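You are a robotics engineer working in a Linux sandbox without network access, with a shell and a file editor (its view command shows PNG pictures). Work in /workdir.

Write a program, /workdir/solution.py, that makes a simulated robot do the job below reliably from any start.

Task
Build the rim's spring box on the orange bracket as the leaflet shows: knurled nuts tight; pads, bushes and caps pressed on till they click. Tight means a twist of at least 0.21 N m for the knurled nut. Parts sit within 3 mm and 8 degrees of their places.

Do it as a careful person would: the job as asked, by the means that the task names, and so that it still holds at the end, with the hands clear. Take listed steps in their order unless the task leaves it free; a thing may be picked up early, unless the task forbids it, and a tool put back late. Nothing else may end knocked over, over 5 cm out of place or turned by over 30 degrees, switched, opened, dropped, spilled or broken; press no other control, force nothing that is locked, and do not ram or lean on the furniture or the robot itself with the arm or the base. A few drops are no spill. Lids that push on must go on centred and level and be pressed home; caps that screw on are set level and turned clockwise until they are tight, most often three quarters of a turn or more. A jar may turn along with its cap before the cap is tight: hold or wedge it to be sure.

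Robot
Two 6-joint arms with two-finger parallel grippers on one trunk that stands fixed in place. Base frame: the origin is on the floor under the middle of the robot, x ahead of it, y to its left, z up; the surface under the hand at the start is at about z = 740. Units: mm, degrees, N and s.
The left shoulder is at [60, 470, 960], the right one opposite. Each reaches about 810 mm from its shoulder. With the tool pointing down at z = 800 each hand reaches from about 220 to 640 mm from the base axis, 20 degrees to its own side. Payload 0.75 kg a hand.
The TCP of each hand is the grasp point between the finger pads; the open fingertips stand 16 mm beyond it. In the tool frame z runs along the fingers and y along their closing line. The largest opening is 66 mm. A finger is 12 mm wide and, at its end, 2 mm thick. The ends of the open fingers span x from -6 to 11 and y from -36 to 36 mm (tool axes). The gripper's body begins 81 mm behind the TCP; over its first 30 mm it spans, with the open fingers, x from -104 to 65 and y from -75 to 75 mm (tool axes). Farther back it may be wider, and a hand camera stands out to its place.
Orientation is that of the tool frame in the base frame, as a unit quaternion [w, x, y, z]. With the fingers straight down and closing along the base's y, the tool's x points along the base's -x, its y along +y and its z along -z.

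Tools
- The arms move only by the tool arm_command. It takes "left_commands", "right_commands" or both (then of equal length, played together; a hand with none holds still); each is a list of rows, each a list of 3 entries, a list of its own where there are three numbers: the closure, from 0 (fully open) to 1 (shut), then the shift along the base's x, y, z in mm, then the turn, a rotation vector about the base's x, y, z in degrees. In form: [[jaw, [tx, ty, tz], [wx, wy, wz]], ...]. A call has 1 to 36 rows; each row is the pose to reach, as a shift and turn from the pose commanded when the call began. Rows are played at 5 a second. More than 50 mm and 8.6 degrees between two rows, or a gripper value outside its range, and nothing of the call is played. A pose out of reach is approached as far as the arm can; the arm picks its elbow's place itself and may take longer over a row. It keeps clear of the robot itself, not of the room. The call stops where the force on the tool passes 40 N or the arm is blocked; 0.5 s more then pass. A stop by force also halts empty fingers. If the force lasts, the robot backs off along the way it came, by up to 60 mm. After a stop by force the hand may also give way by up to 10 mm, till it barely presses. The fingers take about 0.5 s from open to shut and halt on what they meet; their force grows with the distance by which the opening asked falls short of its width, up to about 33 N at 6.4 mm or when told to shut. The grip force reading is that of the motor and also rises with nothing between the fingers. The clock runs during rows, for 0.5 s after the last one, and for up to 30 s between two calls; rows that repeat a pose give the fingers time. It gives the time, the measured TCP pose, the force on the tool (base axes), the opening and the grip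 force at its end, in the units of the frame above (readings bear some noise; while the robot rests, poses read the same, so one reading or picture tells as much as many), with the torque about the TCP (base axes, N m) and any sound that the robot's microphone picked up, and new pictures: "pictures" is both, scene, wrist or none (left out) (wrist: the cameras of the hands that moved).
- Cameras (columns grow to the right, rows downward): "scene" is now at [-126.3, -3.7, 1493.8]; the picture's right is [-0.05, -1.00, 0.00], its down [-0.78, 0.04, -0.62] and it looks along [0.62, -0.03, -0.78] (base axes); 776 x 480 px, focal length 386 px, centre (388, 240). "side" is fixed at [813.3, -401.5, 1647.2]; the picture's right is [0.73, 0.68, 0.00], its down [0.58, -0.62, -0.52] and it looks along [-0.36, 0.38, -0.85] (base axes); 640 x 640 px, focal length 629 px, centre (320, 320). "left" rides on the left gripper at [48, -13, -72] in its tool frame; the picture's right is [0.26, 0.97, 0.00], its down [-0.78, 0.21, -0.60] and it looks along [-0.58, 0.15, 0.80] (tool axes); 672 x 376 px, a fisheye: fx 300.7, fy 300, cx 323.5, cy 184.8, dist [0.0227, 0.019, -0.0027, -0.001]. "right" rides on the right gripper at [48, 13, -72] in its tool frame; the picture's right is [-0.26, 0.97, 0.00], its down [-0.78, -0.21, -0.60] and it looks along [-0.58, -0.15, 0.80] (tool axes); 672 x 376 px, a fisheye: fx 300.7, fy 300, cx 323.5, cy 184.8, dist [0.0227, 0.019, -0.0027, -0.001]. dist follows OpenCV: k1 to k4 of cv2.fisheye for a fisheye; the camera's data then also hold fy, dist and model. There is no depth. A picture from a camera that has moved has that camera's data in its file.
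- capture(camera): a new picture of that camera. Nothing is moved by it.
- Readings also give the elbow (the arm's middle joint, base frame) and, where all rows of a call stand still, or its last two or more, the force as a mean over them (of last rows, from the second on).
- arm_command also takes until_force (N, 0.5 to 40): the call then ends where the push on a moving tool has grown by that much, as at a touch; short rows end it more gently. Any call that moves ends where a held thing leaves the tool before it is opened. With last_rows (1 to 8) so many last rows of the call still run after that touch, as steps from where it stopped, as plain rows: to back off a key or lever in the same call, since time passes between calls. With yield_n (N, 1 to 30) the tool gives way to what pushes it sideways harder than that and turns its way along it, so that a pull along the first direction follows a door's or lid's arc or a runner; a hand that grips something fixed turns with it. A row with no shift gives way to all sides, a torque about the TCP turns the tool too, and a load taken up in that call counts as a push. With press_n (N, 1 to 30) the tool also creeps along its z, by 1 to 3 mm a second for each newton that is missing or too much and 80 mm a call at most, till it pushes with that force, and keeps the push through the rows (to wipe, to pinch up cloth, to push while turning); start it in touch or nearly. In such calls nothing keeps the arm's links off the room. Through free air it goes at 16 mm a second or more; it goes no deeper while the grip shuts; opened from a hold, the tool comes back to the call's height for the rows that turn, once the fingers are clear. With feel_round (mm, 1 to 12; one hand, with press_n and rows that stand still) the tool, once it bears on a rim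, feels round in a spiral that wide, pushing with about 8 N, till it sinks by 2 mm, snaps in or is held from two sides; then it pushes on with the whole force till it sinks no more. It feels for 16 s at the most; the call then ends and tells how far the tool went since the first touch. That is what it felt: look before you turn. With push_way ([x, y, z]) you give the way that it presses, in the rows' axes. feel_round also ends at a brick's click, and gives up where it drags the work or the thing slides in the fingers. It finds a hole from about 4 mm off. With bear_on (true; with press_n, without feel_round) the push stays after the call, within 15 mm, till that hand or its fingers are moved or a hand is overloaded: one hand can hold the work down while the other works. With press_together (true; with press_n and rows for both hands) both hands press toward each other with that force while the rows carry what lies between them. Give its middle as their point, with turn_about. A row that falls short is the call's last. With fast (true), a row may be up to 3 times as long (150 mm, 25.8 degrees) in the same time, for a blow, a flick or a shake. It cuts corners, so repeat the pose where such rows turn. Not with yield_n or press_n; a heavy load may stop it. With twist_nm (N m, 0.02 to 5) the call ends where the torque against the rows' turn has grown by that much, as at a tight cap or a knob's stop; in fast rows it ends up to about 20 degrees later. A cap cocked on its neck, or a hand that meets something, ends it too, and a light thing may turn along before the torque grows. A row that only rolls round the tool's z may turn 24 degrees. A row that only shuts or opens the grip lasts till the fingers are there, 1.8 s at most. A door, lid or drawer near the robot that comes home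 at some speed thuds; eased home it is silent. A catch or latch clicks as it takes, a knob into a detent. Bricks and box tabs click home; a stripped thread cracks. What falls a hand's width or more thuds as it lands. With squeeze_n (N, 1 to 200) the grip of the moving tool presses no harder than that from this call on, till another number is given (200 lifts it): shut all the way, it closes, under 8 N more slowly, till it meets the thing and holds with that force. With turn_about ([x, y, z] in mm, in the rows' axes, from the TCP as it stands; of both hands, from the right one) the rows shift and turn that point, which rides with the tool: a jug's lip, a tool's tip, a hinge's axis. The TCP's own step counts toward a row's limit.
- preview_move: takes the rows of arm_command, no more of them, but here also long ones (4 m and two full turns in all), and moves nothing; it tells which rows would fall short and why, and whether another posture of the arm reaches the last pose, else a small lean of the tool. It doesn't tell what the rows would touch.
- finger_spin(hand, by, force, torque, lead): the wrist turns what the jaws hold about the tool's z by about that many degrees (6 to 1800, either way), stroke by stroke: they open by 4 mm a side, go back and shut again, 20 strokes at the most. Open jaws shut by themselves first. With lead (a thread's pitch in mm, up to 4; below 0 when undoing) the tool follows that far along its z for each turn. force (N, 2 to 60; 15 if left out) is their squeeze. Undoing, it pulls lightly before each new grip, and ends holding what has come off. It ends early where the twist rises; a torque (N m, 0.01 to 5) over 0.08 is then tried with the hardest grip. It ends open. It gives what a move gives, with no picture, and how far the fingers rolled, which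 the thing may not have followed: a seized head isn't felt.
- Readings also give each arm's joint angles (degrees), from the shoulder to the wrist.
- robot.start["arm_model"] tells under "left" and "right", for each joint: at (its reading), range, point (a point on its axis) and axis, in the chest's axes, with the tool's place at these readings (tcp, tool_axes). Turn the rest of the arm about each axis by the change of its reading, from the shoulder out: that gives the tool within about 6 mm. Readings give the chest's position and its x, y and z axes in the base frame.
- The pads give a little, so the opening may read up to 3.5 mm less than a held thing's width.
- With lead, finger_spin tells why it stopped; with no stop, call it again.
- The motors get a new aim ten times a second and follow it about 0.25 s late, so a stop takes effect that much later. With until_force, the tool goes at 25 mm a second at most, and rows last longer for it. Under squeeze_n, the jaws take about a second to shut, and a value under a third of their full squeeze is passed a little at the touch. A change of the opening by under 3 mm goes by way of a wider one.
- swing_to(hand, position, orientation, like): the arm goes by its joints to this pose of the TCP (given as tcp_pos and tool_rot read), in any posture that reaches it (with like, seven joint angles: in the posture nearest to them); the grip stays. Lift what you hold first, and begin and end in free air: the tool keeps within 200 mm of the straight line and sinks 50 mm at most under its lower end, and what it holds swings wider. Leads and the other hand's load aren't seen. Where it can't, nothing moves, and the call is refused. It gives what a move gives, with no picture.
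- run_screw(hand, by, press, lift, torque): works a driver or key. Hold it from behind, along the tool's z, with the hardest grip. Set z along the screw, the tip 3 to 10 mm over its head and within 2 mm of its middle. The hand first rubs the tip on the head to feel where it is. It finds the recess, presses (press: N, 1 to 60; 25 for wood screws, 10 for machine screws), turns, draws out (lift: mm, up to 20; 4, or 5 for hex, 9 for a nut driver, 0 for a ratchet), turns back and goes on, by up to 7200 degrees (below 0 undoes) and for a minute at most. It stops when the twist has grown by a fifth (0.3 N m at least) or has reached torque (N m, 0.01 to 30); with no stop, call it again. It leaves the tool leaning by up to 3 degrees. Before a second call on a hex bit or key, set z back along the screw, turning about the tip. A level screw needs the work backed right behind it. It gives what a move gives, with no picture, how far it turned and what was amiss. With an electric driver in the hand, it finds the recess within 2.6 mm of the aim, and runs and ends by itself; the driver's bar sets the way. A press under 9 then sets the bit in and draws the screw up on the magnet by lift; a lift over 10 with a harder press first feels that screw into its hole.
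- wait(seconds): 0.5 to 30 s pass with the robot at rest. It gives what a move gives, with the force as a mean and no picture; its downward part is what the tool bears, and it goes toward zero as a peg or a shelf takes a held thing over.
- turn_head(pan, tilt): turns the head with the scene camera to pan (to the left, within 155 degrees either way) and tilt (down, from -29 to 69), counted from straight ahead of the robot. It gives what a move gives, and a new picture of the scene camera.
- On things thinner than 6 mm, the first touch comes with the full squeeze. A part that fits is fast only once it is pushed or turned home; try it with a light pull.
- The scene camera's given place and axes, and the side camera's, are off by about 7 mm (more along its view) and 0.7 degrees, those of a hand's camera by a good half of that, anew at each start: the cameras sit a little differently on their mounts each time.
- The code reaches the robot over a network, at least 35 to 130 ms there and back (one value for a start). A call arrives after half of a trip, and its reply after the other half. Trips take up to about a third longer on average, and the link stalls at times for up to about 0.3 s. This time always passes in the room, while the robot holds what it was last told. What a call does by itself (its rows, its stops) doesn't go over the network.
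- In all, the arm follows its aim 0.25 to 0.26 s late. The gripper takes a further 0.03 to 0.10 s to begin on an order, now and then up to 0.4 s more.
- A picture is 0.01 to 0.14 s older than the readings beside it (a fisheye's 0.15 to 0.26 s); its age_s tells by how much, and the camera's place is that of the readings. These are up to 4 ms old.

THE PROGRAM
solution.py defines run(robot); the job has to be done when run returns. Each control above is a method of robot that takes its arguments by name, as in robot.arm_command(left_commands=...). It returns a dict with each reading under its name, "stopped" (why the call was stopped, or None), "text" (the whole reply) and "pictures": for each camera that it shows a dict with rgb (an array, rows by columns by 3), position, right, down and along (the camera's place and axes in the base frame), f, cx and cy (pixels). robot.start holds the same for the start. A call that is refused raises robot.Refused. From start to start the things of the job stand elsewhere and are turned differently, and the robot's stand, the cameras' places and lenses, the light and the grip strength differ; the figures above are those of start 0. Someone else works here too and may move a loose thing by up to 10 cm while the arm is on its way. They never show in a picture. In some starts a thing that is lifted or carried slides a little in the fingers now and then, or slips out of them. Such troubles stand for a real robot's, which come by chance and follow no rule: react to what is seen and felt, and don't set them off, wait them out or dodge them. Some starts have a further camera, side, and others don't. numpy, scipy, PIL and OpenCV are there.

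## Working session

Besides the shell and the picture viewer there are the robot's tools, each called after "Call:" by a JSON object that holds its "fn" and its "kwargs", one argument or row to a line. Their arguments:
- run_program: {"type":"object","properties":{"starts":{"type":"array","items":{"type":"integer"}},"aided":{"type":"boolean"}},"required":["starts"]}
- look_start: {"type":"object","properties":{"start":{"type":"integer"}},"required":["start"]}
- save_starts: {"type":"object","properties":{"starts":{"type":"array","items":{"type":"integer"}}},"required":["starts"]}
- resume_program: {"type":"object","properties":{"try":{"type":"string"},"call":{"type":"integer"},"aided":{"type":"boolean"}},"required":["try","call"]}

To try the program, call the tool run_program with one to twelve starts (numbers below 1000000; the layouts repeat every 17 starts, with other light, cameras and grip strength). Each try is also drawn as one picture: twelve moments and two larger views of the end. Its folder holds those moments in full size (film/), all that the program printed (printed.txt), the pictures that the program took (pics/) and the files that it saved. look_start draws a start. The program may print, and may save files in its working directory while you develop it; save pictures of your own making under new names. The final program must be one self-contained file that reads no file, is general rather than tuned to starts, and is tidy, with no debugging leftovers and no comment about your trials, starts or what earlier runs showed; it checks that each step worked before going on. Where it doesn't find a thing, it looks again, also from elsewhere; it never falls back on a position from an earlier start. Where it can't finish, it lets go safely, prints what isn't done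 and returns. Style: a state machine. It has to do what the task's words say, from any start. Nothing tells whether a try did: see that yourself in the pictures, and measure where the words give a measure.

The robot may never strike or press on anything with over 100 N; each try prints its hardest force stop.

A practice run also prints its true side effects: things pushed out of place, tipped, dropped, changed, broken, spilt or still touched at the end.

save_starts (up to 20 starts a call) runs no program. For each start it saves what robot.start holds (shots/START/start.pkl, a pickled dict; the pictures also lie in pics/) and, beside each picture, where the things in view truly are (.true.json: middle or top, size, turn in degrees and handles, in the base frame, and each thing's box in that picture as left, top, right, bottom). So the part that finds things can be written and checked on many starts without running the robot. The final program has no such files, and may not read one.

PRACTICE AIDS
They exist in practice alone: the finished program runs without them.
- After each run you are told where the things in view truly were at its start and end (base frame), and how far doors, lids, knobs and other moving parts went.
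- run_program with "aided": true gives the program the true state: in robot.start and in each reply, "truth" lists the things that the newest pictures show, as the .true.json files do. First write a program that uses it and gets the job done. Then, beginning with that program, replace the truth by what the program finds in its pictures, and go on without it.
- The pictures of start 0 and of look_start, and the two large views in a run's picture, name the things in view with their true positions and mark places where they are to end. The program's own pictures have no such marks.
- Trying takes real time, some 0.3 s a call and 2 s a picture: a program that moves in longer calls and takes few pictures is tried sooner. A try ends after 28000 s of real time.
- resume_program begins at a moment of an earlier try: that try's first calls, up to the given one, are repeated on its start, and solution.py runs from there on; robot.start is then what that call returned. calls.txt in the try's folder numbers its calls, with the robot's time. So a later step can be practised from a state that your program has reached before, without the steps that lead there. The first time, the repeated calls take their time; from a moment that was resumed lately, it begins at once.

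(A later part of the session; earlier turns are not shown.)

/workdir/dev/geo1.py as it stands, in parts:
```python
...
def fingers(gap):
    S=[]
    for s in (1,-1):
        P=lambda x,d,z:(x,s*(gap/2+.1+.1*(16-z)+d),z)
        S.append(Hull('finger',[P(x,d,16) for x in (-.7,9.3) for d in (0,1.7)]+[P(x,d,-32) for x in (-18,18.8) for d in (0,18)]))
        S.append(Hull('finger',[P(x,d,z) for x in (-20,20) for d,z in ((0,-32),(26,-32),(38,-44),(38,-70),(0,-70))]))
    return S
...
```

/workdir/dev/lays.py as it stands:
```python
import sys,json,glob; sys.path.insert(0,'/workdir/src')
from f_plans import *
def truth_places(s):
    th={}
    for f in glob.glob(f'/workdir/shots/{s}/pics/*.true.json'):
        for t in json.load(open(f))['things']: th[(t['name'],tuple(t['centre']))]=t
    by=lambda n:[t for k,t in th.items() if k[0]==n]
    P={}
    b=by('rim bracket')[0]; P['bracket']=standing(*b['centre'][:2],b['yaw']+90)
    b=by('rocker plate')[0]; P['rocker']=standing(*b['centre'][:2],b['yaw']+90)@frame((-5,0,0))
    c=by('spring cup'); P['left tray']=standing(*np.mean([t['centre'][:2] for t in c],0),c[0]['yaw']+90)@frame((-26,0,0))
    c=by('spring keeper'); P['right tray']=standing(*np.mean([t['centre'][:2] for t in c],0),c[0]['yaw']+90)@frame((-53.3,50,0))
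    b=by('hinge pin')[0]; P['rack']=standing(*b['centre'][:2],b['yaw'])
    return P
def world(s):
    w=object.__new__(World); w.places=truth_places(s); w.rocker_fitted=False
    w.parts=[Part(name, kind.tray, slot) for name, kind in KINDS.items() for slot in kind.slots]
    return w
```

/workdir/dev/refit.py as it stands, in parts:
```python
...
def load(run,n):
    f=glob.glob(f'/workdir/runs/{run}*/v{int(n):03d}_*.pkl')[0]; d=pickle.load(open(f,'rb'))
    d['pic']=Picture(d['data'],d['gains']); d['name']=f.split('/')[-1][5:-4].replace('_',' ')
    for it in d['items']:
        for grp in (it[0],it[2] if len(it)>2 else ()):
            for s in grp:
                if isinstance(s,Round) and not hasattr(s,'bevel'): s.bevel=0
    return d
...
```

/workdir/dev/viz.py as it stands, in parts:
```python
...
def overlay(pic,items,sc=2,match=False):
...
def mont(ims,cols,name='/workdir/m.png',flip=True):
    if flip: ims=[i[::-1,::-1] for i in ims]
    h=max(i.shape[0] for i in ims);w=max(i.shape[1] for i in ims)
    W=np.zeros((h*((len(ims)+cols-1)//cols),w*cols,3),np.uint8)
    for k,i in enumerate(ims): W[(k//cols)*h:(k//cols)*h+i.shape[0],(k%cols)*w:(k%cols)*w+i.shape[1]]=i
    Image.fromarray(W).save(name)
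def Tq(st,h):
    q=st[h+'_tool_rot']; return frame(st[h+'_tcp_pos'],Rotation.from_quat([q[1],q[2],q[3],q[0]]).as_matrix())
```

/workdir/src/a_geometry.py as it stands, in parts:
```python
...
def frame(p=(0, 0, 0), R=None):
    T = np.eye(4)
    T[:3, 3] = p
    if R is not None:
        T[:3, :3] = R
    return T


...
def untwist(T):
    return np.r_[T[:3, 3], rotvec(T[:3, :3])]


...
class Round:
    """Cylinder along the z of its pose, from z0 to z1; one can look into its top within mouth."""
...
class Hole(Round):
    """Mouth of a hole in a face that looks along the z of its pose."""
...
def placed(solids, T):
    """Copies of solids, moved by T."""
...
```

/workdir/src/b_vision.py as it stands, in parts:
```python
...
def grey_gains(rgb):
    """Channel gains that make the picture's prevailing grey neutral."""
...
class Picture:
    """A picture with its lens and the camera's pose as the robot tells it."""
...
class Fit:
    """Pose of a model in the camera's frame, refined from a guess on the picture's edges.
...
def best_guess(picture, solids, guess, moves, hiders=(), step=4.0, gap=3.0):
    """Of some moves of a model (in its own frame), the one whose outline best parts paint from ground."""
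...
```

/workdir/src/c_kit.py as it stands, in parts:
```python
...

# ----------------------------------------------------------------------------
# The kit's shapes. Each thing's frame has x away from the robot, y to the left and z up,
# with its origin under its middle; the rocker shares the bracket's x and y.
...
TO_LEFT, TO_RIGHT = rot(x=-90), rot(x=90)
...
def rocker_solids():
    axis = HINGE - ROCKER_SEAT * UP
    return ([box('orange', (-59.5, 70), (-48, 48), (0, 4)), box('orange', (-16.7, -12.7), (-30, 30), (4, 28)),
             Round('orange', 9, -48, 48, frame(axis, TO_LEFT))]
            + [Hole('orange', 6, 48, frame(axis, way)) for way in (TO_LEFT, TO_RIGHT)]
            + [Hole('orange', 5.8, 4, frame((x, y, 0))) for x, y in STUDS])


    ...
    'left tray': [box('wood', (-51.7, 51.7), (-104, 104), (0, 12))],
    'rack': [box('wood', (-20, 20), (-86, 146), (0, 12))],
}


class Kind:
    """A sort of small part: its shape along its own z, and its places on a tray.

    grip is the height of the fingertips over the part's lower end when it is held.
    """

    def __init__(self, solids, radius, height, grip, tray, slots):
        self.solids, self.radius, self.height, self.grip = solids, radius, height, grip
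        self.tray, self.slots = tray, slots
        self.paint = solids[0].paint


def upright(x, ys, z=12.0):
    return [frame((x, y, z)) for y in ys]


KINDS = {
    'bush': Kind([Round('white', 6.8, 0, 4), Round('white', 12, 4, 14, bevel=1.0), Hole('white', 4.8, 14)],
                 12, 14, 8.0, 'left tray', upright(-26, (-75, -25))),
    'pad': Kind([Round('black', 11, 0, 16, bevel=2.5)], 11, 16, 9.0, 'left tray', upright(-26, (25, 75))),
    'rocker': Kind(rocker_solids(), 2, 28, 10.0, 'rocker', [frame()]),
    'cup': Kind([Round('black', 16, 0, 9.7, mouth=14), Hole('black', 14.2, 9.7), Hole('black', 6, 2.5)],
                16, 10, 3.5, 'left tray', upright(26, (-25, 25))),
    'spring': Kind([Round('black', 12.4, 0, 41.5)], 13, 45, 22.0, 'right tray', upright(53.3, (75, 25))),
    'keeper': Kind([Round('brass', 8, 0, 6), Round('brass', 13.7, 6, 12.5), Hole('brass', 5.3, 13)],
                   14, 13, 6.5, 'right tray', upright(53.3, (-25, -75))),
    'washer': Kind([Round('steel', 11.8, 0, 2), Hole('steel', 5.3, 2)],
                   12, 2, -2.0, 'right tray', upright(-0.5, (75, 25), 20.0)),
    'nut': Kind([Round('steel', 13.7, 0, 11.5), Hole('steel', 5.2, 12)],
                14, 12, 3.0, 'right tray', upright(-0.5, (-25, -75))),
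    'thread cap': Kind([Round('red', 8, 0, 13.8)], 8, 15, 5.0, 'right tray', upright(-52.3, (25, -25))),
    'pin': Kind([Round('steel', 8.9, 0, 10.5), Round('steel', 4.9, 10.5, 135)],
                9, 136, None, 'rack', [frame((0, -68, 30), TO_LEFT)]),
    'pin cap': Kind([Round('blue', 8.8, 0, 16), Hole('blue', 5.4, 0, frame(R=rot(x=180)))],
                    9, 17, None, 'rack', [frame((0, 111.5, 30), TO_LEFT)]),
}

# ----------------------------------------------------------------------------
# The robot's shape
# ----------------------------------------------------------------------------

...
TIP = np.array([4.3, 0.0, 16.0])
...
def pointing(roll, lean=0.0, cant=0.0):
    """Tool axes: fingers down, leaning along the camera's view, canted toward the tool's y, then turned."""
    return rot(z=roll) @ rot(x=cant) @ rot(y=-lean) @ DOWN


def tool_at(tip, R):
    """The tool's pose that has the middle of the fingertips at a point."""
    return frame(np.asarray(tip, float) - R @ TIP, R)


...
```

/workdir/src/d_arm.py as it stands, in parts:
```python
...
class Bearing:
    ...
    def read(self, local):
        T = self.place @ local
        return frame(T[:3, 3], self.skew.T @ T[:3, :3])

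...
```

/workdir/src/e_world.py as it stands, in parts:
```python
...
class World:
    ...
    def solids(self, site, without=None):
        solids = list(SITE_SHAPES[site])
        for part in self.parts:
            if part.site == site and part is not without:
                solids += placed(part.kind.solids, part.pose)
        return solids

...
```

View /workdir/m.png

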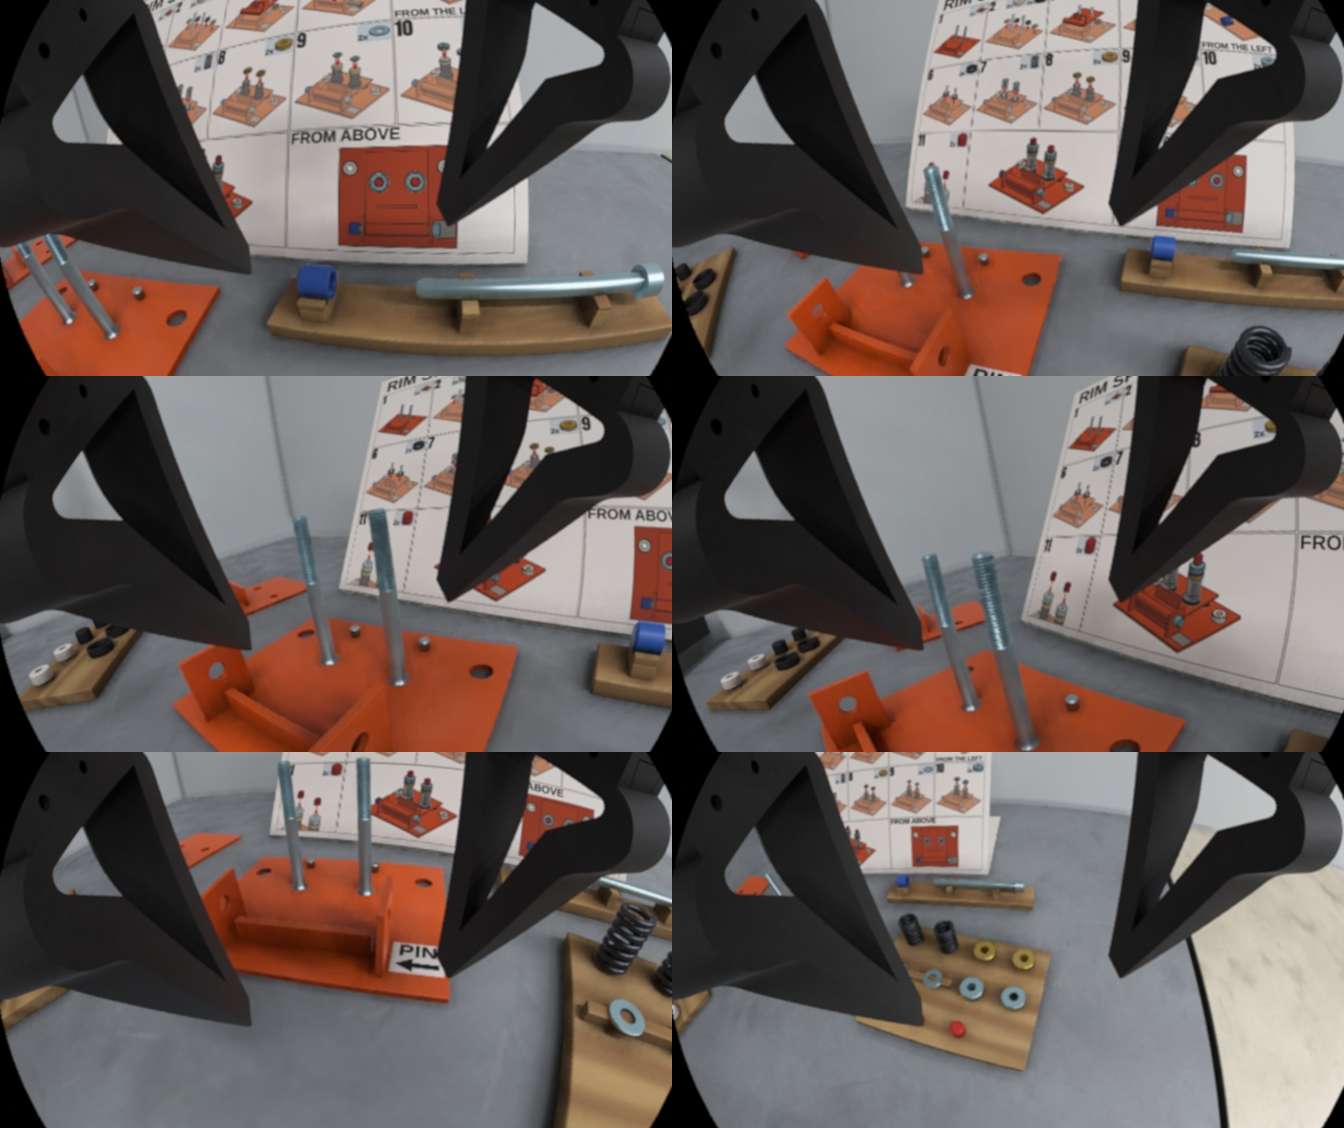

